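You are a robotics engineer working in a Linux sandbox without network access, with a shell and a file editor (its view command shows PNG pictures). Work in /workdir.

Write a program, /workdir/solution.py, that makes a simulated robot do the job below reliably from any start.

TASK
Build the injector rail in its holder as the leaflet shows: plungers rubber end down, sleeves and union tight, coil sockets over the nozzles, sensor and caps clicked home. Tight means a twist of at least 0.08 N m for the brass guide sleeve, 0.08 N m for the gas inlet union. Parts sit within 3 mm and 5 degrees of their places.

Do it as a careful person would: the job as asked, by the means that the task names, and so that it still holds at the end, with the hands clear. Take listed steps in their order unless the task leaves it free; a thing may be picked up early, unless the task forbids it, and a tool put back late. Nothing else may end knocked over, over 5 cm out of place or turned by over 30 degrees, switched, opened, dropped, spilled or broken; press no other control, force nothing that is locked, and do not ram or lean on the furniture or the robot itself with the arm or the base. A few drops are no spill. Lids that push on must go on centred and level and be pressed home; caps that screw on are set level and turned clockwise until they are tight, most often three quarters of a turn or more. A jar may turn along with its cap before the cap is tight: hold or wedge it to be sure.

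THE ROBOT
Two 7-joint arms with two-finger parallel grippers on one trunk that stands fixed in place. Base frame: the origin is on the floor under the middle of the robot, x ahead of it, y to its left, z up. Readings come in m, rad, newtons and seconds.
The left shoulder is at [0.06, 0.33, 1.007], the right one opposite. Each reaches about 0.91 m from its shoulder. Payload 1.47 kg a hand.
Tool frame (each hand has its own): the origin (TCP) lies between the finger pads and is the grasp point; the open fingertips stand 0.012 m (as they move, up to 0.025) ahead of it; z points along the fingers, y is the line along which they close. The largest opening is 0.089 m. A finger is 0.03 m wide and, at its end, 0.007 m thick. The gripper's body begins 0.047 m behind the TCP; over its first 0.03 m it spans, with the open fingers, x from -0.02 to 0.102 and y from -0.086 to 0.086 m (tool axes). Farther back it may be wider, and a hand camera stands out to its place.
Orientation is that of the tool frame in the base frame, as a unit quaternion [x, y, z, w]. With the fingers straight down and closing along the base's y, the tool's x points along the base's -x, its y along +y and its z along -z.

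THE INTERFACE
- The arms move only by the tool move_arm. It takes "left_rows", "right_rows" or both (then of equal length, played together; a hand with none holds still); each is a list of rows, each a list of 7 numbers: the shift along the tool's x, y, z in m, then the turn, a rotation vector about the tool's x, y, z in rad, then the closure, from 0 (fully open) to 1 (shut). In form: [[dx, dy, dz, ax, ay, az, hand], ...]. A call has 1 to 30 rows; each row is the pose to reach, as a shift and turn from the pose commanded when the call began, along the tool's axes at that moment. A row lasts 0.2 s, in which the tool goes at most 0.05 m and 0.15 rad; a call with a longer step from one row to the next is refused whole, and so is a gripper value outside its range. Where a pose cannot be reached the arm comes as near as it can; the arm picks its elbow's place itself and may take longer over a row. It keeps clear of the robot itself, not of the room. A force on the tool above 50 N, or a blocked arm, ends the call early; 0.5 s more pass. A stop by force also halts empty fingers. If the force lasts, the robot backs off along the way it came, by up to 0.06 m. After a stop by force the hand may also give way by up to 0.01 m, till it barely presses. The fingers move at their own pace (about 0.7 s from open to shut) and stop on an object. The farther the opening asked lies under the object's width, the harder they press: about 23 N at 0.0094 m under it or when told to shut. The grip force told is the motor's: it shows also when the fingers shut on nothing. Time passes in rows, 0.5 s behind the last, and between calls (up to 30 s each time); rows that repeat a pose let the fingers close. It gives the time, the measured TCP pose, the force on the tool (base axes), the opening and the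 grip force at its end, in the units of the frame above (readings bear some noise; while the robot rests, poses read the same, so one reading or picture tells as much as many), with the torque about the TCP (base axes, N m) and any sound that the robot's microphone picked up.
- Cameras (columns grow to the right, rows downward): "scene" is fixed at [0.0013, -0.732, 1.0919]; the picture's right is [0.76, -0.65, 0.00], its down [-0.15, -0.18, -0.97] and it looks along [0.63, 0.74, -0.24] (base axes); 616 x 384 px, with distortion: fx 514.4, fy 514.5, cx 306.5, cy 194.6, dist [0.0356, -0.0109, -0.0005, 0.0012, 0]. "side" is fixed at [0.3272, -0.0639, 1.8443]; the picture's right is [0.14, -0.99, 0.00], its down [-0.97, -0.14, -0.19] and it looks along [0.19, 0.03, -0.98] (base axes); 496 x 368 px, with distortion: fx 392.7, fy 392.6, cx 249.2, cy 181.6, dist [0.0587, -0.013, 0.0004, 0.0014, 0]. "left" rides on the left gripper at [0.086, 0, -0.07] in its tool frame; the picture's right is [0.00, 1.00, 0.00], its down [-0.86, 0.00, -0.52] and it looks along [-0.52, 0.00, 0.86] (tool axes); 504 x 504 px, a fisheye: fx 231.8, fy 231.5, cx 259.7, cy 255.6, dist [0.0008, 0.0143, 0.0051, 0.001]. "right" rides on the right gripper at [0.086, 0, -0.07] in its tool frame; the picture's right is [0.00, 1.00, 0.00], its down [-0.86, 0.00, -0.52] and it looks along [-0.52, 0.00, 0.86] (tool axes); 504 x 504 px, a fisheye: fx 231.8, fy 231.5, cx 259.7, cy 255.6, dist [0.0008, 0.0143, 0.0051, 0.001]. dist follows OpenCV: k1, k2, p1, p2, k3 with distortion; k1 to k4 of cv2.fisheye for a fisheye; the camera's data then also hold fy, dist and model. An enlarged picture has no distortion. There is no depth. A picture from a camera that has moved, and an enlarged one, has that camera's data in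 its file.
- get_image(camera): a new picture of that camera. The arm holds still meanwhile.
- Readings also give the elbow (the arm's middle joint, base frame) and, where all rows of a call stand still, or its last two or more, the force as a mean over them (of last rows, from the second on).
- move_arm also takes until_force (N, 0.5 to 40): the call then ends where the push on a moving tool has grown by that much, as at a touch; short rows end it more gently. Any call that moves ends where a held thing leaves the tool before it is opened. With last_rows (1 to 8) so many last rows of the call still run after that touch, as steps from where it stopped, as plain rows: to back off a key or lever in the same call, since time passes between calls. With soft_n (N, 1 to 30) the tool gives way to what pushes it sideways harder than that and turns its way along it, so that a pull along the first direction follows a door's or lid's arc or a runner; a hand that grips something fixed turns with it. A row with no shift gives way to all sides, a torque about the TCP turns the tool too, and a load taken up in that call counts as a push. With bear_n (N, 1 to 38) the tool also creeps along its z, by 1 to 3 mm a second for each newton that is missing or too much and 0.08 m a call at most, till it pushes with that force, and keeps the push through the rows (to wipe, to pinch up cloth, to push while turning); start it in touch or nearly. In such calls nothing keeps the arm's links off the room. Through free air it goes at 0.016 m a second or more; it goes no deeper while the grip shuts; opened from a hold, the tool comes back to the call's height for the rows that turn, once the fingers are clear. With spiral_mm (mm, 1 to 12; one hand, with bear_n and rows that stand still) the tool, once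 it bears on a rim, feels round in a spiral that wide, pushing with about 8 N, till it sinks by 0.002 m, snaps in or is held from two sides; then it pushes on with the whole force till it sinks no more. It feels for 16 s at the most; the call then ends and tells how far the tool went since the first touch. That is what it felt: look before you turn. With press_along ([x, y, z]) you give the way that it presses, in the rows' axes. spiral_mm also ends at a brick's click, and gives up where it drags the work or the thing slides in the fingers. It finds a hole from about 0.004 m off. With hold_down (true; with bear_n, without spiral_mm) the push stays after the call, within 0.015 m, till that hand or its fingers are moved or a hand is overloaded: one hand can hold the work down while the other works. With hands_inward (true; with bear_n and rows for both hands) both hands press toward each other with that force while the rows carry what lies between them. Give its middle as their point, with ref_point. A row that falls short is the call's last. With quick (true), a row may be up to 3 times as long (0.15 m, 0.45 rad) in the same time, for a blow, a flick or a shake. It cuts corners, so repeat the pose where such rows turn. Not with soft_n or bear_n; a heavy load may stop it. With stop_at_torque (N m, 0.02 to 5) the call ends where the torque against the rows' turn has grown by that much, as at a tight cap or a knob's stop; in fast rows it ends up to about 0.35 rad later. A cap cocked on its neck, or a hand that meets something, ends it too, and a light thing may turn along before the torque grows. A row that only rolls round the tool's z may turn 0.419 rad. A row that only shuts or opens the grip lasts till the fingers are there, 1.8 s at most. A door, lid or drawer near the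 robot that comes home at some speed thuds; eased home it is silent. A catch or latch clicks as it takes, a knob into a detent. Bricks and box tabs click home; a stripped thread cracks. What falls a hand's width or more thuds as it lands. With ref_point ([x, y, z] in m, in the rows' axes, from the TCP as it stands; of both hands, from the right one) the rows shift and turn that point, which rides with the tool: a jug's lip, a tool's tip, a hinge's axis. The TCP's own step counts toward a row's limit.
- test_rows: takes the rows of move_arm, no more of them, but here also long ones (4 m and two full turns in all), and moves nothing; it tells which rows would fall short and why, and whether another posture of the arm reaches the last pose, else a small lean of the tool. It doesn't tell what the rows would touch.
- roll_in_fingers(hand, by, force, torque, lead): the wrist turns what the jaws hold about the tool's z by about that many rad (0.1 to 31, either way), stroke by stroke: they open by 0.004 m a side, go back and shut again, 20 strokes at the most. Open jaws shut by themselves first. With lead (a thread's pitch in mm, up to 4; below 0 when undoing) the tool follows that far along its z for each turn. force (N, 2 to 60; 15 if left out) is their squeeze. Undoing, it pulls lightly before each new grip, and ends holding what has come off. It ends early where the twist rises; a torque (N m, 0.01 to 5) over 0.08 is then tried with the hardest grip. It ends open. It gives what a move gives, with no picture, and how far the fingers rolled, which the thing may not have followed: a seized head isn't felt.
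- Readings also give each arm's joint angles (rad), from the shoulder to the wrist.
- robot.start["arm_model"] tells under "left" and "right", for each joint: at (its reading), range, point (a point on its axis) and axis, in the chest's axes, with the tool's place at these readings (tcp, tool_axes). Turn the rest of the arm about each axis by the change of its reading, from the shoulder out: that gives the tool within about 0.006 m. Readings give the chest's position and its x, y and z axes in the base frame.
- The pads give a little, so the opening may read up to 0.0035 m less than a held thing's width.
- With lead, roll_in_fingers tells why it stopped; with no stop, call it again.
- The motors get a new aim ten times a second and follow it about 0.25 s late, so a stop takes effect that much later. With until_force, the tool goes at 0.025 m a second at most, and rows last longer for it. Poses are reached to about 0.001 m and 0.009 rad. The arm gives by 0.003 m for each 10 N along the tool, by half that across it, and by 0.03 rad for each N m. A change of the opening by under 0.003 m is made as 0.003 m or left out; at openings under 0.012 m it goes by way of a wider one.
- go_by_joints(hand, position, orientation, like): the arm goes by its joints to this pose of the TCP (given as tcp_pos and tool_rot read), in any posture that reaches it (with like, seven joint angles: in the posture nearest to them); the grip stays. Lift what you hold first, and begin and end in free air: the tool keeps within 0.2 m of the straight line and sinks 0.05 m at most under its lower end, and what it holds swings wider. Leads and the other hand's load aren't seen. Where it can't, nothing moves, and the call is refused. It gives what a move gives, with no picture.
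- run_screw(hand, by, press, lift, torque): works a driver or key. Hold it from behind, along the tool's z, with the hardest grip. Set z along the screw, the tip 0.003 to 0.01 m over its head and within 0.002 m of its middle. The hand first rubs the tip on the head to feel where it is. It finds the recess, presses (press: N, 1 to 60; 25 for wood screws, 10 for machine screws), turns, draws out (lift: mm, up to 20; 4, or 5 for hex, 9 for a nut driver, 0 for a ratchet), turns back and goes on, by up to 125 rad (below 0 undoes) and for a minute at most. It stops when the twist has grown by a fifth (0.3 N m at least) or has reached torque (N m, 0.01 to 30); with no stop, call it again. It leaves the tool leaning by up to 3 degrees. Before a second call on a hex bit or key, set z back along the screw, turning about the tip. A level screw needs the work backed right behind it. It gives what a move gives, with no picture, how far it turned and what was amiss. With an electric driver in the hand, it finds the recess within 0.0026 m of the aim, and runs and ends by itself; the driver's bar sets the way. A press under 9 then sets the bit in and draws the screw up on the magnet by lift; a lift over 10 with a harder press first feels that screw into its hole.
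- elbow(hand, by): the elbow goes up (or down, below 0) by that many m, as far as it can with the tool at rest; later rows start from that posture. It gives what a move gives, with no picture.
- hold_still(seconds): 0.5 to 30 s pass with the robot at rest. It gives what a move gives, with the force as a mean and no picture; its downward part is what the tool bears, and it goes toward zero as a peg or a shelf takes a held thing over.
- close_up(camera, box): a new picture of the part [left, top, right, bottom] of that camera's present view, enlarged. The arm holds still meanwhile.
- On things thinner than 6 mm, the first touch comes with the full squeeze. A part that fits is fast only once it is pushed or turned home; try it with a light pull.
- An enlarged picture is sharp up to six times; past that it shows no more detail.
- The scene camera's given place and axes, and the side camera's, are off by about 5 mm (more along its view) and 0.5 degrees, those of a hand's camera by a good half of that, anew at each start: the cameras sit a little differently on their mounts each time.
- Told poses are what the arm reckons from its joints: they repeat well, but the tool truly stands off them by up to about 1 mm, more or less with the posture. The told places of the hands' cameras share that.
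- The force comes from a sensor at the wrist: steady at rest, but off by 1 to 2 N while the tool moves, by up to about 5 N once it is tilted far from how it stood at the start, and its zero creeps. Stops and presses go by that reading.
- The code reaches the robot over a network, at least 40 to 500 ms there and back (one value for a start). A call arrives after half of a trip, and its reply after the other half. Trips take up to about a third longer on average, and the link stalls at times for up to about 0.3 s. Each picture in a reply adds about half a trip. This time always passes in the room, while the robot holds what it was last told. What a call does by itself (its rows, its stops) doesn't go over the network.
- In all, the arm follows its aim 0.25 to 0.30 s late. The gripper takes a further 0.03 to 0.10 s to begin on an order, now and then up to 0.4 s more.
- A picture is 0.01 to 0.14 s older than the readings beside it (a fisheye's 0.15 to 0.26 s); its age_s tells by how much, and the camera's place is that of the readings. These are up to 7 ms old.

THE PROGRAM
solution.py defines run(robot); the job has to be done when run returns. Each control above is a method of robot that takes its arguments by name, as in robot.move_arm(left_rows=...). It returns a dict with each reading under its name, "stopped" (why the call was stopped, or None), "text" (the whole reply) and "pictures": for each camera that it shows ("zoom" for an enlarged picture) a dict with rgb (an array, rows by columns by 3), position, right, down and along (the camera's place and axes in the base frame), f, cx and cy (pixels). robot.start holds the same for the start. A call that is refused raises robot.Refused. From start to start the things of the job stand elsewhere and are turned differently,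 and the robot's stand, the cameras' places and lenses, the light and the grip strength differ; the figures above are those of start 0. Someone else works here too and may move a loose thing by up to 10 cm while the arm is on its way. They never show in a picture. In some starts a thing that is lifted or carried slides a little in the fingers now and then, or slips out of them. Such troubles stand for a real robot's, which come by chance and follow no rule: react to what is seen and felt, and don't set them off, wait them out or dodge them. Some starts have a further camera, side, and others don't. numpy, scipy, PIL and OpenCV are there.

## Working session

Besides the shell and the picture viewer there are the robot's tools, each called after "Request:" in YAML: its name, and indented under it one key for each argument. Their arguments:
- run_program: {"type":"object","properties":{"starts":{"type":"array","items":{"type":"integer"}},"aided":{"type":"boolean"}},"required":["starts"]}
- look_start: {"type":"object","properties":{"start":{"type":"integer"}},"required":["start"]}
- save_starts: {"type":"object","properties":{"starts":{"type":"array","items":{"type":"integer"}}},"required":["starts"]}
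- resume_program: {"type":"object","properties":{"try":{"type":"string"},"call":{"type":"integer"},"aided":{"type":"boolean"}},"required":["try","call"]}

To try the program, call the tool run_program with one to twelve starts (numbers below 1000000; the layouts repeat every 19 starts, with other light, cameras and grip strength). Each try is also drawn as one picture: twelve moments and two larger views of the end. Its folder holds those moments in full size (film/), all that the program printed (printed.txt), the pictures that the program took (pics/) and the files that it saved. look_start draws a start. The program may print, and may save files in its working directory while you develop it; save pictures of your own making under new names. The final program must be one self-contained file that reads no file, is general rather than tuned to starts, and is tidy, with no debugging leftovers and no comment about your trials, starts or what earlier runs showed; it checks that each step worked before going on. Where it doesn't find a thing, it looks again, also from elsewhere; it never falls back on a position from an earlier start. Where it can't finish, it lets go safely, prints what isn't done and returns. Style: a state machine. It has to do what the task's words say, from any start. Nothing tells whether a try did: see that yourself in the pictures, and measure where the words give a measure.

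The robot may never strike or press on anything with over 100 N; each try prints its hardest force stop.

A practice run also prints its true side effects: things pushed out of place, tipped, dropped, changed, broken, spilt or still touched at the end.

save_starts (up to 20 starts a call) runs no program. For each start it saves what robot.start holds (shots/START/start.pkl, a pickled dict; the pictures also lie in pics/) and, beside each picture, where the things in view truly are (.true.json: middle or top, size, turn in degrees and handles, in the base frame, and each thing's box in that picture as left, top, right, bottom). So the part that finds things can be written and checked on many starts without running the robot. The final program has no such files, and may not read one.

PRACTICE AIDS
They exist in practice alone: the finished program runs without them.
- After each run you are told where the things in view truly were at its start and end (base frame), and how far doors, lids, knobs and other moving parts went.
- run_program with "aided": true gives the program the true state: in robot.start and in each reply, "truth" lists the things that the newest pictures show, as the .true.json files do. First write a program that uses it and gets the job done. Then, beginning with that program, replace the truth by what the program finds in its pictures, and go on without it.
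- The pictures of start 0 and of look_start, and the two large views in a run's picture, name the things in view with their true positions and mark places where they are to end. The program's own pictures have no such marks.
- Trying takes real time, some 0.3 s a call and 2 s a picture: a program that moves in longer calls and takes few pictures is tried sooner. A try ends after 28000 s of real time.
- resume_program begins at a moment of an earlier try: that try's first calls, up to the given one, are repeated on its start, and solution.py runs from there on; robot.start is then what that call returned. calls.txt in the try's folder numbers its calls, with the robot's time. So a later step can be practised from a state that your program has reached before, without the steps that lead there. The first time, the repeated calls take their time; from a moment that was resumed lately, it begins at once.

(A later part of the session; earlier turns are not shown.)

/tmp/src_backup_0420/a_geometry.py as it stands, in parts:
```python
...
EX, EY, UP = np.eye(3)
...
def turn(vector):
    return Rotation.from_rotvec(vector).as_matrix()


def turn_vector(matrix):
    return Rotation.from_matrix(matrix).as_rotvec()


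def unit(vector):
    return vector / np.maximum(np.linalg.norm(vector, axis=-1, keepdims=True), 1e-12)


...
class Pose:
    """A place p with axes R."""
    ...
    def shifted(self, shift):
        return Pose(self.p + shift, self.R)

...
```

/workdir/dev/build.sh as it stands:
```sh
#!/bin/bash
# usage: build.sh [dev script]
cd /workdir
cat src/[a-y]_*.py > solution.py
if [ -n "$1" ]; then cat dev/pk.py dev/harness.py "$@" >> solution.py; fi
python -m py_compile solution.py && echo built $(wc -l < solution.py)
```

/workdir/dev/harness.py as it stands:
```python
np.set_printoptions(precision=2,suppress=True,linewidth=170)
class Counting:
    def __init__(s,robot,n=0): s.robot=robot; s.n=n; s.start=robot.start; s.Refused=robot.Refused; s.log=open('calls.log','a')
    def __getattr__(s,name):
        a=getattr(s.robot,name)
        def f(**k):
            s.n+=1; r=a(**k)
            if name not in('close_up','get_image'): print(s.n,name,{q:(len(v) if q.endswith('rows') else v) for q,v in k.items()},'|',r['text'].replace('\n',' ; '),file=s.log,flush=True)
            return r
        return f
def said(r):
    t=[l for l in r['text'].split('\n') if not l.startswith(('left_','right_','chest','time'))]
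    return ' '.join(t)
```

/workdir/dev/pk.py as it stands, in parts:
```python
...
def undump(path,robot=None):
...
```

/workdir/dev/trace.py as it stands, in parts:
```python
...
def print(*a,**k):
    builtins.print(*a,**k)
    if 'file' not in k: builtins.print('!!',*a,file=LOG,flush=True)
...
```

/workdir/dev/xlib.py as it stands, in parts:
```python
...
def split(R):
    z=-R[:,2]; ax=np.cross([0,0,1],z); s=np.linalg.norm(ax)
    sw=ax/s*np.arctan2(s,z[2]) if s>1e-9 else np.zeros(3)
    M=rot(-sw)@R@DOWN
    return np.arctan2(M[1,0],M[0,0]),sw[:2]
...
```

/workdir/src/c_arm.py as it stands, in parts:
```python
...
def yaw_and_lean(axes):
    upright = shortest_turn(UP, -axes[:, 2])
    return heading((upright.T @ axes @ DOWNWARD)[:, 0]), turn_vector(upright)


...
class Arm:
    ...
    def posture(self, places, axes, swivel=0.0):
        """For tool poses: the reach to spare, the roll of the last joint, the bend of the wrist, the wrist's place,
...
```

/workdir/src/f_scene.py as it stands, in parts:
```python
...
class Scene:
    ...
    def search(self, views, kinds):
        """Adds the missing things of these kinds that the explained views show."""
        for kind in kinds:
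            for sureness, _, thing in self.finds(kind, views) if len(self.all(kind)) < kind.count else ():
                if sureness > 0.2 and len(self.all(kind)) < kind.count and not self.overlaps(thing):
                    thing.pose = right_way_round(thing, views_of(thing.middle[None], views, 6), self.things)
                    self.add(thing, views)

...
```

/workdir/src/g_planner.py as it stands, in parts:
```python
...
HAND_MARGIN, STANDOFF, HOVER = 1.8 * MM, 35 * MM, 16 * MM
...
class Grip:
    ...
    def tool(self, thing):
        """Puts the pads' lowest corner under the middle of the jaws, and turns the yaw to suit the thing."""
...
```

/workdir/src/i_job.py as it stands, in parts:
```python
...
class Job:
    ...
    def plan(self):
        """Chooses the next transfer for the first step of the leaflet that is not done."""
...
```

Request:
run_program:
  starts: [5,8,9,13,14,15,16,17]

```text
start 5: the program ran to its end; ended at 10332 s after 6274 calls; force stops 0; side effects: none; picture: runs/028_start5/film.png
truly, at the start (base frame, m): injector rail middle [0.478, 0.039, 0.755], turned -150.0 degrees; injector plunger middle [0.834, 0.419, 0.758], turned 150.0 degrees; injector coil middle [0.529, 0.322, 0.755], turned -126.0 degrees; injector plunger middle [0.719, 0.346, 0.768], turned -76.0 degrees; injector coil middle [0.526, 0.255, 0.755], turned -51.0 degrees; injector plunger middle [0.728, 0.311, 0.768], turned -76.0 degrees; injector coil middle [0.492, -0.35, 0.755], turned -96.0 degrees; injector plunger middle [0.737, 0.276, 0.768], turned -76.0 degrees; injector coil middle [0.617, -0.331, 0.755], turned -128.0 degrees; brass guide sleeve middle [0.516, -0.131, 0.75], turned 45.0 degrees; coil retaining cap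 middle [0.626, 0.371, 0.746], turned 77.0 degrees; brass guide sleeve middle [0.726, 0.07, 0.75], turned -52.0 degrees; coil retaining cap middle [0.568, 0.151, 0.746], turned -17.0 degrees; brass guide sleeve middle [0.68, -0.204, 0.75], turned 94.0 degrees; coil retaining cap middle [0.789, -0.191, 0.746], turned -113.0 degrees; brass guide sleeve middle [0.411, -0.128, 0.75], turned 91.0 degrees
truly, at the end (base frame, m): injector rail middle [0.626, 0.1, 0.763], turned -90.0 degrees; injector plunger middle [0.636, 0.037, 0.78], turned 178.0 degrees; injector coil middle [0.529, 0.322, 0.755], turned -126.0 degrees; injector plunger middle [0.635, 0.079, 0.78], turned -71.0 degrees; injector coil middle [0.526, 0.255, 0.755], turned -51.0 degrees; injector plunger middle [0.635, 0.121, 0.78], turned -78.0 degrees; injector coil middle [0.492, -0.35, 0.755], turned -96.0 degrees; injector plunger middle [0.635, 0.163, 0.78], turned -71.0 degrees; injector coil middle [0.617, -0.331, 0.755], turned -128.0 degrees; brass guide sleeve middle [0.635, 0.163, 0.799], turned -132.0 degrees; coil retaining cap middle [0.626, 0.371, 0.746], turned 77.0 degrees; brass guide sleeve middle [0.635, 0.079, 0.799], turned 76.0 degrees; coil retaining cap middle [0.568, 0.151, 0.746], turned -17.0 degrees; brass guide sleeve middle [0.635, 0.121, 0.799], turned -61.0 degrees; coil retaining cap middle [0.789, -0.191, 0.746], turned -113.0 degrees; brass guide sleeve middle [0.635, 0.037, 0.799], turned -58.0 degrees
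grasp: a sleeve was dropped on purpose
grasp: a sleeve was dropped on purpose
grasp: a sensor was dropped on purpose
search: the right hand finds no free way
search: the right hand finds no free way
search: the right hand finds no free way
search: the right hand finds no free way
search: the right hand finds no free way
search: the right hand finds no free way
search: the right hand finds no free way
search: the right hand finds no free way
search: the right hand finds no free way
search: the right hand finds no free way
search: the right hand finds no free way
search: the right hand finds no free way
search: the right hand finds no free way
search: the right hand finds no free way
search: the right hand finds no free way
search: the right hand finds no free way
search: the right hand finds no free way
search: the right hand finds no free way
search: the right hand finds no free way
search: the right hand finds no free way
search: the right hand finds no free way
search: the right hand finds no free way
search: the right hand finds no free way
search: the right hand finds no free way
search: the right hand finds no free way
search: the right hand finds no free way
search: the right hand finds no free way
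search: the right hand finds no free way
dev stop
real 4118 s, cpu 343 s

start 8: the program ran to its end; ended at 1739 s after 939 calls; force stops 0; side effects: none; picture: runs/028_start8/film.png
truly, at the start (base frame, m): injector rail middle [0.549, -0.178, 0.755], turned -89.0 degrees; injector plunger middle [0.693, 0.251, 0.768], turned -107.0 degrees; injector coil middle [0.48, 0.114, 0.755], turned -48.0 degrees; injector plunger middle [0.682, 0.216, 0.768], turned -107.0 degrees; injector coil middle [0.493, 0.045, 0.755], turned 91.0 degrees; injector plunger middle [0.672, 0.182, 0.768], turned -107.0 degrees; injector coil middle [0.503, -0.418, 0.755], turned 171.0 degrees; injector plunger middle [0.49, -0.054, 0.758], turned -132.0 degrees; injector coil middle [0.745, -0.023, 0.755], turned 161.0 degrees; brass guide sleeve middle [0.723, -0.188, 0.75], turned -20.0 degrees; coil retaining cap middle [0.74, 0.093, 0.746], turned 23.0 degrees; brass guide sleeve middle [0.521, -0.341, 0.75], turned -150.0 degrees; coil retaining cap middle [0.437, 0.029, 0.746], turned 148.0 degrees; brass guide sleeve middle [0.71, -0.308, 0.75], turned -42.0 degrees; coil retaining cap middle [0.478, -0.281, 0.746], turned -166.0 degrees; brass guide sleeve middle [0.391, -0.447, 0.75], turned 178.0 degrees
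truly, at the end (base frame, m): injector rail middle [0.625, -0.1, 0.763], turned -90.0 degrees; injector plunger middle [0.635, -0.121, 0.78], turned -114.0 degrees; injector coil middle [0.629, -0.121, 0.802], turned -92.0 degrees; injector plunger middle [0.635, -0.079, 0.78], turned -102.0 degrees; injector coil middle [0.629, -0.079, 0.802], turned -89.0 degrees; injector plunger middle [0.635, -0.037, 0.78], turned -103.0 degrees; injector coil middle [0.629, -0.037, 0.802], turned -90.0 degrees; injector plunger middle [0.635, -0.163, 0.78], turned -136.0 degrees; injector coil middle [0.628, -0.163, 0.802], turned -90.0 degrees; brass guide sleeve middle [0.635, -0.163, 0.799], turned -149.0 degrees; coil retaining cap middle [0.635, -0.037, 0.824], turned 22.0 degrees; brass guide sleeve middle [0.635, -0.079, 0.799], turned 75.0 degrees; coil retaining cap middle [0.635, -0.079, 0.824], turned 149.0 degrees; brass guide sleeve middle [0.635, -0.121, 0.799], turned 135.0 degrees; coil retaining cap middle [0.635, -0.163, 0.824], turned -165.0 degrees; brass guide sleeve middle [0.635, -0.037, 0.799], turned 60.0 degrees
approach: the right hand finds no free way
put_down: a sleeve was dropped on purpose
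grasp: something is in the way of the fingers at a sleeve
put_down: a sleeve was dropped on purpose
approach: the right hand finds no free way
approach: the right hand finds no free way
align: a coil was dropped on purpose
grasp: a coil was dropped on purpose
align: a coil was dropped on purpose
put_down: a coil was dropped on purpose
approach: the right hand finds no free way
approach: the right hand finds no free way
approach: the right hand finds no free way
grasp: a cap was dropped on purpose
grasp: a cap was dropped on purpose
The injector rail is built.
real 993 s, cpu 105 s

start 9: the program ran to its end; ended at 1992 s after 956 calls; force stops 0; side effects: none; picture: runs/028_start9/film.png
truly, at the start (base frame, m): injector rail middle [0.482, 0.125, 0.755], turned 11.0 degrees; injector plunger middle [0.725, 0.381, 0.768], turned -92.0 degrees; injector coil middle [0.558, 0.494, 0.755], turned 94.0 degrees; injector plunger middle [0.724, 0.345, 0.768], turned -92.0 degrees; injector coil middle [0.725, 0.156, 0.755], turned 106.0 degrees; injector plunger middle [0.723, 0.309, 0.768], turned -92.0 degrees; injector coil middle [0.717, -0.084, 0.755], turned -117.0 degrees; injector plunger middle [0.647, 0.221, 0.746], turned -9.0 degrees; injector coil middle [0.696, -0.199, 0.755], turned 1.0 degrees; brass guide sleeve middle [0.586, -0.314, 0.75], turned -53.0 degrees; coil retaining cap middle [0.567, 0.366, 0.746], turned 152.0 degrees; brass guide sleeve middle [0.51, -0.178, 0.75], turned -46.0 degrees; coil retaining cap middle [0.711, 0.032, 0.746], turned -171.0 degrees; brass guide sleeve middle [0.515, -0.281, 0.75], turned 21.0 degrees; coil retaining cap middle [0.509, -0.11, 0.746], turned -109.0 degrees; brass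 guide sleeve middle [0.504, -0.02, 0.75], turned -142.0 degrees
truly, at the end (base frame, m): injector rail middle [0.625, 0.05, 0.763], turned -90.0 degrees; injector plunger middle [0.635, 0.029, 0.78], turned -107.0 degrees; injector coil middle [0.629, 0.113, 0.802], turned -90.0 degrees; injector plunger middle [0.635, 0.071, 0.78], turned -87.0 degrees; injector coil middle [0.629, -0.013, 0.802], turned -90.0 degrees; injector plunger middle [0.635, 0.113, 0.78], turned -102.0 degrees; injector coil middle [0.629, 0.029, 0.802], turned -91.0 degrees; injector plunger middle [0.635, -0.013, 0.78], turned 41.0 degrees; injector coil middle [0.629, 0.071, 0.802], turned -91.0 degrees; brass guide sleeve middle [0.635, 0.029, 0.799], turned 143.0 degrees; coil retaining cap middle [0.635, 0.071, 0.824], turned 152.0 degrees; brass guide sleeve middle [0.635, -0.013, 0.799], turned 133.0 degrees; coil retaining cap middle [0.635, 0.113, 0.824], turned -171.0 degrees; brass guide sleeve middle [0.635, 0.071, 0.799], turned 166.0 degrees; coil retaining cap middle [0.635, 0.029, 0.825], turned -144.0 degrees; brass guide sleeve middle [0.635, 0.113, 0.799], turned 45.0 degrees
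grasp: a rail was dropped on purpose
grasp: a rail was dropped on purpose
align: a rail was dropped on purpose
grasp: a plunger was dropped on purpose
approach: a sleeve is not where it was
approach: a sleeve is not where it was
grasp: a sleeve was dropped on purpose
put_down: a sleeve was dropped on purpose
grasp: a sleeve was dropped on purpose
align: a coil was dropped on purpose
grasp: a coil was dropped on purpose
grasp: a coil was dropped on purpose
grasp: a coil was dropped on purpose
grasp: something is in the way of the fingers at a cap
align: a cap was dropped on purpose
grasp: a cap was dropped on purpose
inspect: the coil C has shifted
The injector rail is built.
real 1024 s, cpu 115 s

start 13: the program ran to its end; ended at 1687 s after 804 calls; force stops 0; side effects: none; picture: runs/028_start13/film.png
truly, at the start (base frame, m): injector rail middle [0.484, 0.031, 0.755], turned 134.0 degrees; injector plunger middle [0.668, 0.422, 0.758], turned -104.0 degrees; injector coil middle [0.713, 0.268, 0.755], turned -98.0 degrees; injector plunger middle [0.614, 0.273, 0.768], turned -71.0 degrees; injector coil middle [0.737, 0.107, 0.755], turned -167.0 degrees; injector plunger middle [0.626, 0.239, 0.768], turned -71.0 degrees; injector coil middle [0.521, -0.12, 0.755], turned -134.0 degrees; injector plunger middle [0.665, 0.16, 0.758], turned 5.0 degrees; injector coil middle [0.769, -0.05, 0.755], turned -59.0 degrees; brass guide sleeve middle [0.433, -0.11, 0.75], turned -172.0 degrees; coil retaining cap middle [0.627, 0.403, 0.746], turned 97.0 degrees; brass guide sleeve middle [0.66, -0.223, 0.75], turned -26.0 degrees; coil retaining cap middle [0.72, 0.019, 0.746], turned 90.0 degrees; brass guide sleeve middle [0.445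, -0.294, 0.75], turned -166.0 degrees; coil retaining cap middle [0.71, -0.384, 0.746], turned 43.0 degrees; brass guide sleeve middle [0.498, -0.199, 0.75], turned 134.0 degrees
truly, at the end (base frame, m): injector rail middle [0.626, 0.0, 0.763], turned -90.0 degrees; injector plunger middle [0.635, -0.021, 0.78], turned -104.0 degrees; injector coil middle [0.629, 0.021, 0.802], turned -90.0 degrees; injector plunger middle [0.635, 0.021, 0.78], turned -69.0 degrees; injector coil middle [0.629, 0.063, 0.802], turned -90.0 degrees; injector plunger middle [0.635, 0.063, 0.78], turned -75.0 degrees; injector coil middle [0.629, -0.063, 0.802], turned -91.0 degrees; injector plunger middle [0.635, -0.063, 0.78], turned 119.0 degrees; injector coil middle [0.629, -0.021, 0.802], turned -90.0 degrees; brass guide sleeve middle [0.635, 0.063, 0.799], turned 48.0 degrees; coil retaining cap middle [0.635, 0.063, 0.824], turned 97.0 degrees; brass guide sleeve middle [0.635, -0.063, 0.799], turned 120.0 degrees; coil retaining cap middle [0.635, 0.021, 0.824], turned 151.0 degrees; brass guide sleeve middle [0.635, 0.021, 0.799], turned 15.0 degrees; coil retaining cap middle [0.635, -0.021, 0.824], turned 42.0 degrees; brass guide sleeve middle [0.635, -0.021, 0.799], turned 75.0 degrees
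grasp: a rail was dropped on purpose
grasp: a rail was dropped on purpose
grasp: a rail was dropped on purpose
grasp: a plunger was dropped on purpose
approach: a sleeve is not where it was
grasp: a sleeve was dropped on purpose
align: a sensor was dropped on purpose
grasp: a sensor was dropped on purpose
put_down: a coil was dropped on purpose
grasp: a cap was dropped on purpose
The injector rail is built.
real 868 s, cpu 84 s

start 14: the program ran to its end; ended at 2508 s after 1169 calls; force stops 0; side effects: none; picture: runs/028_start14/film.png
truly, at the start (base frame, m): injector rail middle [0.382, 0.153, 0.755], turned -34.0 degrees; injector plunger middle [0.361, 0.447, 0.758], turned -90.0 degrees; injector coil middle [0.418, 0.362, 0.755], turned -170.0 degrees; injector plunger middle [0.52, 0.364, 0.758], turned 129.0 degrees; injector coil middle [0.638, 0.226, 0.755], turned 180.0 degrees; injector plunger middle [0.611, 0.295, 0.758], turned -149.0 degrees; injector coil middle [0.312, -0.091, 0.755], turned -76.0 degrees; injector plunger middle [0.576, 0.192, 0.758], turned -31.0 degrees; injector coil middle [0.732, -0.207, 0.755], turned 53.0 degrees; brass guide sleeve middle [0.646, -0.001, 0.75], turned 117.0 degrees; coil retaining cap middle [0.444, 0.537, 0.746], turned -108.0 degrees; brass guide sleeve middle [0.636, -0.071, 0.75], turned -21.0 degrees; coil retaining cap middle [0.602, 0.111, 0.746], turned -170.0 degrees; brass guide sleeve middle [0.452, -0.074, 0.75], turned -147.0 degrees; coil retaining cap middle [0.428, -0.173, 0.746], turned -141.0 degrees; brass guide sleeve middle [0.539, -0.053, 0.75], turned -11.0 degrees
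truly, at the end (base frame, m): injector rail middle [0.525, 0.15, 0.763], turned -90.0 degrees; injector plunger middle [0.535, 0.087, 0.78], turned -87.0 degrees; injector coil middle [0.529, 0.129, 0.802], turned -90.0 degrees; injector plunger middle [0.535, 0.129, 0.78], turned 124.0 degrees; injector coil middle [0.529, 0.171, 0.802], turned -89.0 degrees; injector plunger middle [0.535, 0.171, 0.78], turned -147.0 degrees; injector coil middle [0.529, 0.213, 0.802], turned -91.0 degrees; injector plunger middle [0.535, 0.213, 0.78], turned -34.0 degrees; injector coil middle [0.529, 0.087, 0.802], turned -90.0 degrees; brass guide sleeve middle [0.535, 0.129, 0.799], turned -27.0 degrees; coil retaining cap middle [0.535, 0.171, 0.824], turned -105.0 degrees; brass guide sleeve middle [0.535, 0.171, 0.799], turned -98.0 degrees; coil retaining cap middle [0.535, 0.213, 0.824], turned -169.0 degrees; brass guide sleeve middle [0.535, 0.213, 0.799], turned 46.0 degrees; coil retaining cap middle [0.535, 0.129, 0.824], turned -76.0 degrees; brass guide sleeve middle [0.535, 0.087, 0.799], turned 136.0 degrees
align: a rail was dropped on purpose
align: a sensor was dropped on purpose
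approach: the right hand finds no free way
approach: the right hand finds no free way
align: a sensor was dropped on purpose
grasp: a union was dropped on purpose
align: a coil was dropped on purpose
align: a coil was dropped on purpose
grasp: a coil was dropped on purpose
grasp: a coil was dropped on purpose
grasp: a cap was dropped on purpose
put_down: a cap was dropped on purpose
approach: a cap is not where it was
put_down: a cap did not stay as it was set down
put_down: a cap was dropped on purpose
approach: the right hand finds no free way
put_down: a cap did not stay as it was set down
approach: the left hand finds no free way
put_down: a cap did not stay as it was set down
approach: the left hand finds no free way
put_down: a cap did not stay as it was set down
The injector rail is built.
real 1199 s, cpu 110 s

start 15: the program ran to its end; ended at 347 s after 443 calls; force stops 0; side effects: none; picture: runs/028_start15/film.png
truly, at the start (base frame, m): injector rail middle [0.415, 0.0, 0.755], turned 125.0 degrees; injector plunger middle [0.635, 0.316, 0.768], turned -90.0 degrees; injector coil middle [0.381, 0.265, 0.755], turned 146.0 degrees; injector plunger middle [0.635, 0.28, 0.768], turned -90.0 degrees; injector coil middle [0.677, 0.082, 0.755], turned 103.0 degrees; injector plunger middle [0.68, 0.176, 0.758], turned -56.0 degrees; injector coil middle [0.534, -0.324, 0.755], turned 61.0 degrees; injector plunger middle [0.497, 0.195, 0.758], turned 141.0 degrees; injector coil middle [0.694, -0.028, 0.755], turned 158.0 degrees; brass guide sleeve middle [0.663, -0.208, 0.75], turned 107.0 degrees; coil retaining cap middle [0.54, 0.436, 0.746], turned 100.0 degrees; brass guide sleeve middle [0.72, -0.34, 0.75], turned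 36.0 degrees; coil retaining cap middle [0.417, 0.187, 0.746], turned -44.0 degrees; brass guide sleeve middle [0.405, -0.244, 0.75], turned -148.0 degrees; coil retaining cap middle [0.43, -0.384, 0.746], turned 31.0 degrees; brass guide sleeve middle [0.614, -0.31, 0.75], turned -87.0 degrees
truly, at the end (base frame, m): injector rail middle [0.318, -0.473, 0.755], turned 108.0 degrees; injector plunger middle [0.635, 0.316, 0.768], turned -90.0 degrees; injector coil middle [0.381, 0.265, 0.755], turned 146.0 degrees; injector plunger middle [0.635, 0.28, 0.768], turned -90.0 degrees; injector coil middle [0.677, 0.082, 0.755], turned 103.0 degrees; injector plunger middle [0.68, 0.176, 0.758], turned -56.0 degrees; injector coil middle [0.534, -0.324, 0.755], turned 61.0 degrees; injector plunger middle [0.497, 0.195, 0.758], turned 141.0 degrees; injector coil middle [0.694, -0.028, 0.755], turned 158.0 degrees; brass guide sleeve middle [0.663, -0.208, 0.75], turned 107.0 degrees; coil retaining cap middle [0.54, 0.436, 0.746], turned 100.0 degrees; brass guide sleeve middle [0.72, -0.34, 0.75], turned 36.0 degrees; coil retaining cap middle [0.417, 0.187, 0.746], turned -44.0 degrees; brass guide sleeve middle [0.405, -0.244, 0.75], turned -148.0 degrees; coil retaining cap middle [0.43, -0.384, 0.746], turned 31.0 degrees; brass guide sleeve middle [0.614, -0.31, 0.75], turned -87.0 degrees
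grasp: a rail was dropped on purpose
grasp: a rail was dropped on purpose
align: a rail was dropped on purpose
search: the right hand finds no free way
search: the right hand finds no free way
search: the right hand finds no free way
search: the right hand finds no free way
search: the right hand finds no free way
search: the right hand finds no free way
search: the right hand finds no free way
search: the right hand finds no free way
search: the right hand finds no free way
search: the right hand finds no free way
search: the right hand finds no free way
search: the right hand finds no free way
search: the right hand finds no free way
search: the right hand finds no free way
search: the right hand finds no free way
search: the right hand finds no free way
search: the right hand finds no free way
search: the right hand finds no free way
search: the right hand finds no free way
search: the right hand finds no free way
search: the right hand finds no free way
search: the right hand finds no free way
search: the right hand finds no free way
search: the right hand finds no free way
search: the right hand finds no free way
search: the right hand finds no free way
search: the right hand finds no free way
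search: the right hand finds no free way
dev stop
real 421 s, cpu 49 s

start 16: the program ran to its end; ended at 2415 s after 1170 calls; force stops 0; side effects: none; picture: runs/028_start16/film.png
truly, at the start (base frame, m): injector rail middle [0.526, -0.059, 0.755], turned -138.0 degrees; injector plunger middle [0.82, 0.286, 0.746], turned -85.0 degrees; injector coil middle [0.58, 0.327, 0.755], turned -69.0 degrees; injector plunger middle [0.761, 0.209, 0.768], turned -91.0 degrees; injector coil middle [0.537, 0.129, 0.755], turned 127.0 degrees; injector plunger middle [0.76, 0.173, 0.768], turned -91.0 degrees; injector coil middle [0.76, -0.119, 0.755], turned 161.0 degrees; injector plunger middle [0.682, 0.118, 0.746], turned -170.0 degrees; injector coil middle [0.533, -0.382, 0.755], turned -54.0 degrees; brass guide sleeve middle [0.854, -0.376, 0.75], turned -175.0 degrees; coil retaining cap middle [0.661, 0.192, 0.746], turned -3.0 degrees; brass guide sleeve middle [0.791, -0.249, 0.75], turned 73.0 degrees; coil retaining cap middle [0.705, 0.15, 0.746], turned -82.0 degrees; brass guide sleeve middle [0.711, -0.283, 0.75], turned -101.0 degrees; coil retaining cap middle [0.576, -0.447, 0.746], turned 51.0 degrees; brass guide sleeve middle [0.672, -0.45, 0.75], turned -139.0 degrees
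truly, at the end (base frame, m): injector rail middle [0.675, -0.051, 0.763], turned -90.0 degrees; injector plunger middle [0.685, -0.03, 0.78], turned -117.0 degrees; injector coil middle [0.678, 0.012, 0.802], turned -90.0 degrees; injector plunger middle [0.685, 0.012, 0.78], turned -102.0 degrees; injector coil middle [0.678, -0.071, 0.802], turned -90.0 degrees; injector plunger middle [0.684, -0.113, 0.78], turned -152.0 degrees; injector coil middle [0.774, -0.094, 0.756], turned 104.0 degrees; injector plunger middle [0.685, -0.071, 0.78], turned 171.0 degrees; injector coil middle [0.679, -0.113, 0.802], turned -90.0 degrees; brass guide sleeve middle [0.685, -0.114, 0.799], turned -52.0 degrees; coil retaining cap middle [0.661, 0.192, 0.746], turned -3.0 degrees; brass guide sleeve middle [0.685, -0.03, 0.799], turned -45.0 degrees; coil retaining cap middle [0.705, 0.15, 0.746], turned -82.0 degrees; brass guide sleeve middle [0.685, 0.012, 0.799], turned -14.0 degrees; coil retaining cap middle [0.576, -0.447, 0.746], turned 51.0 degrees; brass guide sleeve middle [0.685, -0.072, 0.799], turned -32.0 degrees
grasp: a rail slipped out of the fingers
align: the holder cannot be made out
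approach: the right hand finds no free way
put_down: a rail slipped out of the fingers
align: a rail slipped out of the fingers
approach: the right hand finds no free way
grasp: a rail was dropped on purpose
grasp: a plunger was dropped on purpose
align: a plunger was dropped on purpose
grasp: a plunger was dropped on purpose
put_down: a sleeve was dropped on purpose
approach: a sleeve is not where it was
grasp: a sleeve was dropped on purpose
put_down: a sleeve was dropped on purpose
approach: the right hand finds no free way
grasp: a sleeve was dropped on purpose
grasp: a coil was dropped on purpose
grasp: a coil was dropped on purpose
grasp: a coil was dropped on purpose
approach: the left hand finds no free way
grasp: a coil slipped out of the fingers
approach: a coil is not where it was
There is no way to bring a coil to its seat.
Not done: coil B, cap A, cap B, cap C, cap D
real 1123 s, cpu 119 s

start 17: the program ran to its end; ended at 2744 s after 1648 calls; force stops 0; side effects: ir coil2 on the floor; ir keeper3 is still touched; picture: runs/028_start17/film.png
truly, at the start (base frame, m): injector rail middle [0.484, 0.052, 0.755], turned 91.0 degrees; injector plunger middle [0.694, 0.331, 0.768], turned -58.0 degrees; injector coil middle [0.533, 0.284, 0.755], turned 170.0 degrees; injector plunger middle [0.713, 0.3, 0.768], turned -58.0 degrees; injector coil middle [0.682, 0.091, 0.755], turned -87.0 degrees; injector plunger middle [0.732, 0.27, 0.768], turned -58.0 degrees; injector coil middle [0.67, 0.023, 0.755], turned 46.0 degrees; injector plunger middle [0.751, 0.239, 0.768], turned -58.0 degrees; injector coil middle [0.338, -0.106, 0.755], turned -95.0 degrees; brass guide sleeve middle [0.671, -0.091, 0.75], turned 33.0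 degrees; coil retaining cap middle [0.549, 0.417, 0.746], turned -2.0 degrees; brass guide sleeve middle [0.552, -0.407, 0.75], turned -119.0 degrees; coil retaining cap middle [0.341, 0.029, 0.746], turned -34.0 degrees; brass guide sleeve middle [0.683, -0.319, 0.75], turned -4.0 degrees; coil retaining cap middle [0.69, -0.212, 0.746], turned 164.0 degrees; brass guide sleeve middle [0.496, -0.226, 0.75], turned 172.0 degrees
truly, at the end (base frame, m): injector rail middle [0.575, 0.0, 0.763], turned -90.0 degrees; injector plunger middle [0.585, -0.021, 0.78], turned -52.0 degrees; injector coil middle [0.533, 0.284, 0.755], turned 170.0 degrees; injector plunger middle [0.584, -0.063, 0.78], turned -32.0 degrees; injector coil middle [0.683, 0.09, 0.755], turned -82.0 degrees; injector plunger middle [0.585, 0.021, 0.78], turned -68.0 degrees; injector coil middle [0.009, -0.283, 0.015], turned -13.0 degrees; injector plunger middle [0.585, 0.063, 0.78], turned -67.0 degrees; injector coil middle [0.338, -0.106, 0.755], turned -95.0 degrees; brass guide sleeve middle [0.585, 0.021, 0.799], turned 141.0 degrees; coil retaining cap middle [0.549, 0.417, 0.746], turned -2.0 degrees; brass guide sleeve middle [0.585, -0.063, 0.799], turned 59.0 degrees; coil retaining cap middle [0.341, 0.029, 0.746], turned -34.0 degrees; brass guide sleeve middle [0.585, -0.021, 0.799], turned -120.0 degrees; coil retaining cap middle [0.69, -0.212, 0.746], turned 164.0 degrees; brass guide sleeve middle [0.585, 0.063, 0.799], turned 45.0 degrees
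align: a rail was dropped on purpose
align: a rail was dropped on purpose
align: a plunger was dropped on purpose
grasp: a plunger was dropped on purpose
put_down: a plunger was dropped on purpose
search: the right hand finds no free way
search: the right hand finds no free way
search: the right hand finds no free way
approach: the right hand finds no free way
put_down: a sleeve was dropped on purpose
grasp: a sleeve was dropped on purpose
approach: the left hand finds no free way
grasp: a union was dropped on purpose
align: a coil was dropped on purpose
search: the right hand finds no free way
search: the right hand finds no free way
search: the right hand finds no free way
search: the right hand finds no free way
search: the right hand finds no free way
search: the right hand finds no free way
search: the right hand finds no free way
search: the right hand finds no free way
search: the right hand finds no free way
search: the right hand finds no free way
search: the right hand finds no free way
search: the right hand finds no free way
search: the right hand finds no free way
search: the right hand finds no free way
search: the right hand finds no free way
search: the right hand finds no free way
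search: the right hand finds no free way
dev stop
real 1527 s, cpu 141 s
```

```bash
cd /workdir; for n in 5 8 9 13 14 15 16 17; do echo "== $n: $(grep -c test_rows runs/028_start$n/trace.txt)"; done; cat runs/028_start*/trace.txt | grep test_rows | sed -E 's/.*\(row [0-9]+: //; s/; short by.*//; s/\(1 is at.*//' | sort | uniq -c | sort -rn | head; for n in 8 14; do grep -B6 -m2 'no free way' runs/028_start$n/trace.txt | sed -E 's/ +/ /g; s/would fall short//' | cut -c1-250; done
```

```text
== 5: 336
== 8: 52
== 9: 8
== 13: 4
== 14: 44
== 15: 228
== 16: 36
== 17: 180
    634 joint 2, 7 at its end 
    227 joint 7 at its end 
     22 the arm would meet the other arm
      3 the arm is stretched
      2 the arm would meet the robot's body
 test_rows 10 right hand : row 7, 8 (row 7: joint 2, 7 at its end (1 is at the shoulder); short by 0.005 m and 0.541 rad; another posture of the arm [-0.62 -0.59 -0.04 2.31 -0.02 1.42 -2.48]
 test_rows 9 right hand : row 6, 7 (row 6: joint 2, 7 at its end (1 is at the shoulder); short by 0.006 m and 0.593 rad; another posture of the arm [-0.62 -0.59 -0.04 2.31 -0.02 1.42 -2.48]
 test_rows 8 right hand : row 6, 7 (row 6: joint 7 at its end (1 is at the shoulder); short by 0.005 m and 0.593 rad; another posture of the arm re [-0.62 -0.59 -0.04 2.31 -0.02 1.42 -2.48]
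 test_rows 10 right hand : row 7, 8 (row 7: joint 7 at its end (1 is at the shoulder); short by 0.006 m and 0.628 rad; another posture of the arm re [-0.62 -0.59 -0.04 2.31 -0.02 1.42 -2.48]
 test_rows 10 right hand : row 7, 8 (row 7: joint 2, 7 at its end (1 is at the shoulder); short by 0.005 m and 0.541 rad; another posture of the arm [-0.62 -0.59 -0.04 2.31 -0.02 1.42 -2.48]
 test_rows 9 right hand : row 6, 7 (row 6: joint 2, 7 at its end (1 is at the shoulder); short by 0.006 m and 0.593 rad; another posture of the arm [-0.62 -0.59 -0.04 2.31 -0.02 1.42 -2.48]
!! approach: the right hand finds no free way
--
 test_rows 9 right hand : row 8, 9 (row 8: joint 7 at its end (1 is at the shoulder); short by 0.056 m and 0.454 rad; another posture of the arm re [ 0.21 0.13 0.28 1.98 -0.04 1.04 -1.28]
 test_rows 9 right hand : row 8, 9 (row 8: joint 7 at its end (1 is at the shoulder); short by 0.035 m and 0.471 rad; another posture of the arm re [ 0.21 0.13 0.28 1.98 -0.04 1.04 -1.28]
 test_rows 7 right hand : row 6, 7 (row 6: joint 7 at its end (1 is at the shoulder); short by 0.004 m and 0.209 rad; another posture of the arm re [-0.62 -0.59 -0.04 2.31 -0.02 1.42 -2.49]
 test_rows 9 right hand : row 7, 8, 9 (row 7: joint 7 at its end (1 is at the shoulder); short by 0.001 m and 0.105 rad; another posture of the arm [-0.62 -0.59 -0.04 2.31 -0.02 1.42 -2.49]
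 test_rows 9 right hand : row 8, 9 (row 8: joint 7 at its end (1 is at the shoulder); short by 0.056 m and 0.454 rad; another posture of the arm re [-0.62 -0.59 -0.04 2.31 -0.02 1.42 -2.49]
 test_rows 9 right hand : row 8, 9 (row 8: joint 7 at its end (1 is at the shoulder); short by 0.035 m and 0.471 rad; another posture of the arm re [-0.62 -0.59 -0.04 2.31 -0.02 1.42 -2.49]
!! approach: the right hand finds no free way
 test_rows 7 right hand : row 6, 7 (row 6: the arm would meet the other arm; short by 0.001 m and 0.349 rad; no clear posture reaches the last pose [-0.62 -0.59 -0.04 2.31 -0.02 1.42 -2.49]
 test_rows 8 right hand : row 7, 8 (row 7: the arm would meet the robot's body; short by 0.0 m and 0.367 rad; no clear posture reaches the last pos [-0.62 -0.59 -0.04 2.31 -0.02 1.42 -2.49]
 test_rows 6 right hand : row 5, 6 (row 5: the arm would meet the other arm; short by 0.055 m and 0.157 rad; no clear posture reaches the last pose [-0.62 -0.59 -0.04 2.31 -0.02 1.42 -2.49]
 test_rows 7 right hand : row 5, 6, 7 (row 5: the arm would meet the other arm; short by 0.03 m and 0.07 rad; no clear posture reaches the last pos [-0.62 -0.59 -0.04 2.31 -0.02 1.42 -2.49]
 test_rows 7 right hand : row 6, 7 (row 6: the arm would meet the other arm; short by 0.001 m and 0.349 rad; no clear posture reaches the last pose [-0.62 -0.59 -0.04 2.31 -0.02 1.42 -2.49]
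 test_rows 8 right hand : row 7, 8 (row 7: the arm would meet the robot's body; short by 0.0 m and 0.367 rad; no clear posture reaches the last pos [-0.62 -0.59 -0.04 2.31 -0.02 1.42 -2.49]
!! approach: the right hand finds no free way
--
 test_rows 6 right hand : row 5, 6 (row 5: the arm would meet the other arm; short by 0.0 m and 0.087 rad; no clear posture reaches the last pose f [-0.62 -0.59 -0.04 2.3 -0.02 1.44 -2.49]
 test_rows 6 right hand : row 5, 6 (row 5: the arm would meet the other arm; short by 0.0 m and 0.07 rad; no clear posture reaches the last pose fr [-0.62 -0.59 -0.04 2.3 -0.02 1.44 -2.49]
 test_rows 5 right hand : row 4, 5 (row 4: the arm would meet the other arm; short by 0.022 m and 0.035 rad; no clear posture reaches the last pose [-0.62 -0.59 -0.04 2.31 -0.02 1.43 -2.49]
 test_rows 7 right hand : row 6, 7 (row 6: the arm would meet the other arm; short by 0.0 m and 0.087 rad; no clear posture reaches the last pose f [-0.62 -0.59 -0.04 2.31 -0.02 1.43 -2.49]
 test_rows 6 right hand : row 5, 6 (row 5: the arm would meet the other arm; short by 0.0 m and 0.087 rad; no clear posture reaches the last pose f [-0.62 -0.59 -0.04 2.31 -0.02 1.43 -2.49]
 test_rows 6 right hand : row 5, 6 (row 5: the arm would meet the other arm; short by 0.0 m and 0.07 rad; no clear posture reaches the last pose fr [-0.62 -0.59 -0.04 2.31 -0.02 1.43 -2.49]
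!! approach: the right hand finds no free way
```

```bash
cd /workdir; cat > /tmp/q.py <<'E'
exec(open('/workdir/dev/lib.py').read())
import re
for run in sorted(glob.glob('/workdir/runs/028_*')):
    L=open(run+'/trace.txt').read().split('\n'); cur=None; seen=set()
    for i,l in enumerate(L):
        m=re.match(r'([A-Z_]+) call (\d+)',l)
        if m:
            st,n=m.group(1),int(m.group(2))
            if st=='PLAN': plan=n
            first=True
        if 'test_rows' in l and first and st in('APPROACH','PUT_DOWN','ALIGN'):
            first=False; job=undump(run+'/ck%d.pkl'%plan); job.plan(); tr=job.transfer; h=tr.grip.hand
            g=tr.grip.tool(tr.thing).shifted(UP*STANDOFF) if st=='APPROACH' else tr.tool_at_goal
            P=h.posture(g.p,g.R); j=i
            while not re.match(r'[A-Z_]+ call',L[j]): j+=1
            print(run[-7:],st,n,h.hand,'goal',g.p,'lean',yaw_and_lean(g.R)[1][:2],'roll %.2f (%.2f) bend %.2f askew %.2f'%(P[1],h.posture(g.p,g.R,0.4)[1],P[2],P[4]),'wrist',P[3],re.search(r'\(row \d+: ([^;(]*)',l).group(1)[-22:],'FAIL' if 'no free' in L[j-1] else 'ok')
E
python /tmp/q.py
```

```text
start14 APPROACH 396 right goal [0.34 0.23 0.06] lean [ 0.02 -0.96] roll 2.28 (2.31) bend 0.98 askew 1.29 wrist [0.17 0.17 0.25] uld meet the other arm FAIL
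start14 APPROACH 410 right goal [0.34 0.23 0.07] lean [ 0.01 -0.7 ] roll -1.14 (-1.03) bend 0.82 askew 1.01 wrist [0.21 0.16 0.28] uld meet the other arm FAIL
start14 ALIGN 629 left goal [0.53 0.09 0.09] lean [0. 0.] roll 2.67 (2.33) bend 0.82 askew 0.16 wrist [0.47 0.12 0.34] joint 7 at its end  ok
start14 APPROACH 985 right goal [0.38 0.15 0.06] lean [-0.86 -0.86] roll 2.39 (2.47) bend 1.76 askew 0.94 wrist [0.19 0.26 0.2 ] uld meet the other arm FAIL
start14 APPROACH 1027 left goal [0.41 0.08 0.06] lean [ 1.18 -0.32] roll -2.68 (-2.85) bend 1.71 askew 0.74 wrist [ 0.32 -0.12  0.21] joint 7 at its end  FAIL
start14 APPROACH 1071 left goal [0.38 0.11 0.06] lean [ 1.18 -0.32] roll -2.74 (-2.91) bend 1.65 askew 0.73 wrist [ 0.3  -0.08  0.21] joint 7 at its end  FAIL
start15 ALIGN 117 right goal [0.58 0.   0.05] lean [-0.  0.] roll 2.13 (2.41) bend 0.89 askew 0.14 wrist [ 0.52 -0.04  0.3 ] joint 7 at its end  ok
start16 APPROACH 106 right goal [ 0.52 -0.06  0.08] lean [0. 0.] roll 2.10 (2.45) bend 0.79 askew 0.17 wrist [ 0.46 -0.1   0.32] joint 7 at its end  FAIL
start16 APPROACH 174 right goal [ 0.58 -0.05  0.08] lean [0. 0.] roll 2.08 (2.38) bend 0.88 askew 0.14 wrist [ 0.51 -0.09  0.32] joint 7 at its end  FAIL
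start16 APPROACH 637 right goal [ 0.6  -0.42  0.07] lean [ 0.31 -0.53] roll 1.23 (1.71) bend 0.42 askew 1.31 wrist [ 0.46 -0.42  0.28] joint 7 at its end  FAIL
start16 APPROACH 713 right goal [ 0.5  -0.    0.07] lean [-0.59 -0.15] roll -0.74 (-0.56) bend 1.31 askew 0.52 wrist [0.42 0.08 0.3 ] joint 7 at its end  ok
start16 APPROACH 1032 left goal [0.52 0.17 0.07] lean [-0.6  -0.36] roll -0.94 (-1.06) bend 0.48 askew 1.56 wrist [0.4  0.24 0.29] joint 7 at its end  FAIL
start17 APPROACH 1121 right goal [ 0.55 -0.42  0.07] lean [ 0.53 -0.3 ] roll 0.97 (1.32) bend 0.79 askew 0.94 wrist [ 0.44 -0.48  0.29] joint 7 at its end  FAIL
start17 APPROACH 1377 left goal [ 0.46 -0.08  0.08] lean [0. 0.] roll -2.11 (-2.43) bend 0.86 askew 0.15 wrist [ 0.4  -0.03  0.33] joint 7 at its end  FAIL
start17 ALIGN 1447 right goal [0.59 0.06 0.09] lean [0. 0.] roll -2.50 (-2.27) bend 1.07 askew 0.10 wrist [0.52 0.02 0.34] joint 7 at its end  ok
_start8 APPROACH 179 right goal [ 0.51 -0.35  0.07] lean [ 0.31 -0.53] roll 1.02 (2.51) bend 0.33 askew 1.62 wrist [ 0.38 -0.35  0.29] joint 7 at its end  FAIL
_start8 APPROACH 385 right goal [ 0.46 -0.16  0.07] lean [ 0.57 -0.21] roll 0.99 (1.33) bend 0.50 askew 1.36 wrist [ 0.36 -0.24  0.29] joint 7 at its end  FAIL
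_start8 APPROACH 523 right goal [ 0.5  -0.43  0.08] lean [0. 0.] roll 1.51 (1.92) bend 0.69 askew 0.20 wrist [ 0.43 -0.41  0.33] joint 7 at its end  FAIL
_start8 APPROACH 676 right goal [ 0.56 -0.12  0.07] lean [ 0.62 -0.32] roll 1.06 (1.28) bend 0.48 askew 1.46 wrist [ 0.45 -0.2   0.28] joint 7 at its end  FAIL
_start8 APPROACH 719 right goal [ 0.74 -0.03  0.08] lean [ 0.42 -0.13] roll 1.95 (2.18) bend 0.87 askew 0.48 wrist [ 0.64 -0.13  0.3 ] joint 7 at its end  FAIL
_start8 APPROACH 745 right goal [ 0.5  -0.08  0.08] lean [0. 0.] roll 1.88 (2.25) bend 0.75 askew 0.18 wrist [ 0.44 -0.12  0.33] joint 7 at its end  FAIL
_start9 ALIGN 612 left goal [ 0.63 -0.01  0.09] lean [-0.  0.] roll 2.61 (2.40) bend 1.12 askew 0.09 wrist [0.57 0.03 0.34] joint 7 at its end  ok
```

```bash
cd /workdir; cat > dev/x9.py <<'E'
def run(robot):
    def t(rows):
        try: print(robot.test_rows(left_rows=rows)['text'][:170])
        except robot.Refused as e: print('refused',e)
    wrap=lambda a:(a+np.pi)%(2*np.pi)-np.pi
    t([[0,0,0.05,0,0,-0.9*k,0] for k in range(1,7)])
    t([[0,0,0.05,0,0,wrap(-0.9*k),0] for k in range(1,7)])
    t([[0,0,0.05,0,0,wrap(-0.2*k),0] for k in range(1,28)])
    for lean in (0.3,0.7):
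        P=[Pose(UP*0.05,turn(-UP*0.9*k)@turn(np.array([np.sin(0.9*k),np.cos(0.9*k),0])*-lean*k/6)) for k in range(1,7)]
        V=[turn_vector(p.R) for p in P]; t([[*p.p,*v,0] for p,v in zip(P,V)])
        U=[np.zeros(3)]
        for v in V: U.append(min((v,v-2*np.pi*unit(v)),key=lambda u:np.linalg.norm(u-U[-1])))
        t([[*p.p,*v,0] for p,v in zip(P,U[1:])]); print(np.round(U,2).tolist())
E
dev/build.sh dev/x9.py
```

```text
built 2076
```

Request:
run_program:
  starts: [0]

```text
start 0: the program ran to its end; ended at 2 s after 7 calls; force stops 0; side effects: none; picture: runs/029_start0/film.png
truly, at the start (base frame, m): injector rail middle [0.556, -0.151, 0.755], turned 10.0 degrees; injector plunger middle [0.583, 0.321, 0.758], turned 164.0 degrees; injector coil middle [0.654, 0.348, 0.755], turned 4.0 degrees; injector plunger middle [0.753, 0.324, 0.768], turned -93.0 degrees; injector coil middle [0.539, 0.23, 0.755], turned 92.0 degrees; injector plunger middle [0.751, 0.288, 0.768], turned -93.0 degrees; injector coil middle [0.744, -0.369, 0.755], turned -18.0 degrees; injector plunger middle [0.653, 0.231, 0.758], turned 112.0 degrees; injector coil middle [0.49, -0.288, 0.755], turned 179.0 degrees; brass guide sleeve middle [0.742, -0.242, 0.75], turned 157.0 degrees; coil retaining cap middle [0.456, 0.183, 0.746], turned -43.0 degrees; brass guide sleeve middle [0.532, -0.231, 0.75], turned -177.0 degrees; coil retaining cap middle [0.611, 0.035, 0.746], turned -103.0 degrees; brass guide sleeve middle [0.646, -0.354, 0.75], turned 20.0 degrees; coil retaining cap middle [0.534, 0.089, 0.746], turned 132.0 degrees; brass guide sleeve middle [0.815, -0.146, 0.75], turned 180.0 degrees
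truly, at the end (base frame, m): injector rail middle [0.556, -0.151, 0.755], turned 10.0 degrees; injector plunger middle [0.583, 0.321, 0.758], turned 164.0 degrees; injector coil middle [0.654, 0.348, 0.755], turned 4.0 degrees; injector plunger middle [0.753, 0.324, 0.768], turned -93.0 degrees; injector coil middle [0.539, 0.23, 0.755], turned 92.0 degrees; injector plunger middle [0.751, 0.288, 0.768], turned -93.0 degrees; injector coil middle [0.744, -0.369, 0.755], turned -18.0 degrees; injector plunger middle [0.653, 0.231, 0.758], turned 112.0 degrees; injector coil middle [0.49, -0.288, 0.755], turned 179.0 degrees; brass guide sleeve middle [0.742, -0.242, 0.75], turned 157.0 degrees; coil retaining cap middle [0.456, 0.183, 0.746], turned -43.0 degrees; brass guide sleeve middle [0.532, -0.231, 0.75], turned -177.0 degrees; coil retaining cap middle [0.611, 0.035, 0.746], turned -103.0 degrees; brass guide sleeve middle [0.646, -0.354, 0.75], turned 20.0 degrees; coil retaining cap middle [0.534, 0.089, 0.746], turned 132.0 degrees; brass guide sleeve middle [0.815, -0.146, 0.75], turned 180.0 degrees
every row is in reach
left hand would fall short: row 4, 5, 6 (row 4: joint 7 at its end (1 is at the shoulder); short by 0.0 m and 1.222 rad; another posture of the arm reaches the last pose)
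left hand would fall short: row 16, 17, 18, 19, 20, 21, 22, 23, 24 (row 16: joint 7 at its end (1 is at the shoulder); short by 0.0 m and 1.606 rad; another posture of th
left hand would fall short: row 4, 5, 6 (row 4: the arm would meet the robot's body; short by 0.0 m and 1.187 rad; another posture of the arm reaches the last pose)
every row is in reach
[[0.0, 0.0, 0.0], [-0.05, -0.01, -0.9], [-0.05, 0.1, -1.8], [0.16, 0.13, -2.69], [0.28, -0.23, -3.58], [-0.32, -0.64, -4.43], [-1.73, 0.43, -5.05]]
left hand would fall short: row 4, 5, 6 (row 4: the arm would meet the robot's body; short by 0.0 m and 1.169 rad; another posture of the arm reaches the last pose)
every row is in reach
[[0.0, 0.0, 0.0], [-0.12, -0.03, -0.9], [-0.11, 0.24, -1.79], [0.38, 0.3, -2.66], [0.66, -0.54, -3.49], [-0.72, -1.43, -4.14], [-3.26, 0.82, -3.93]]
```

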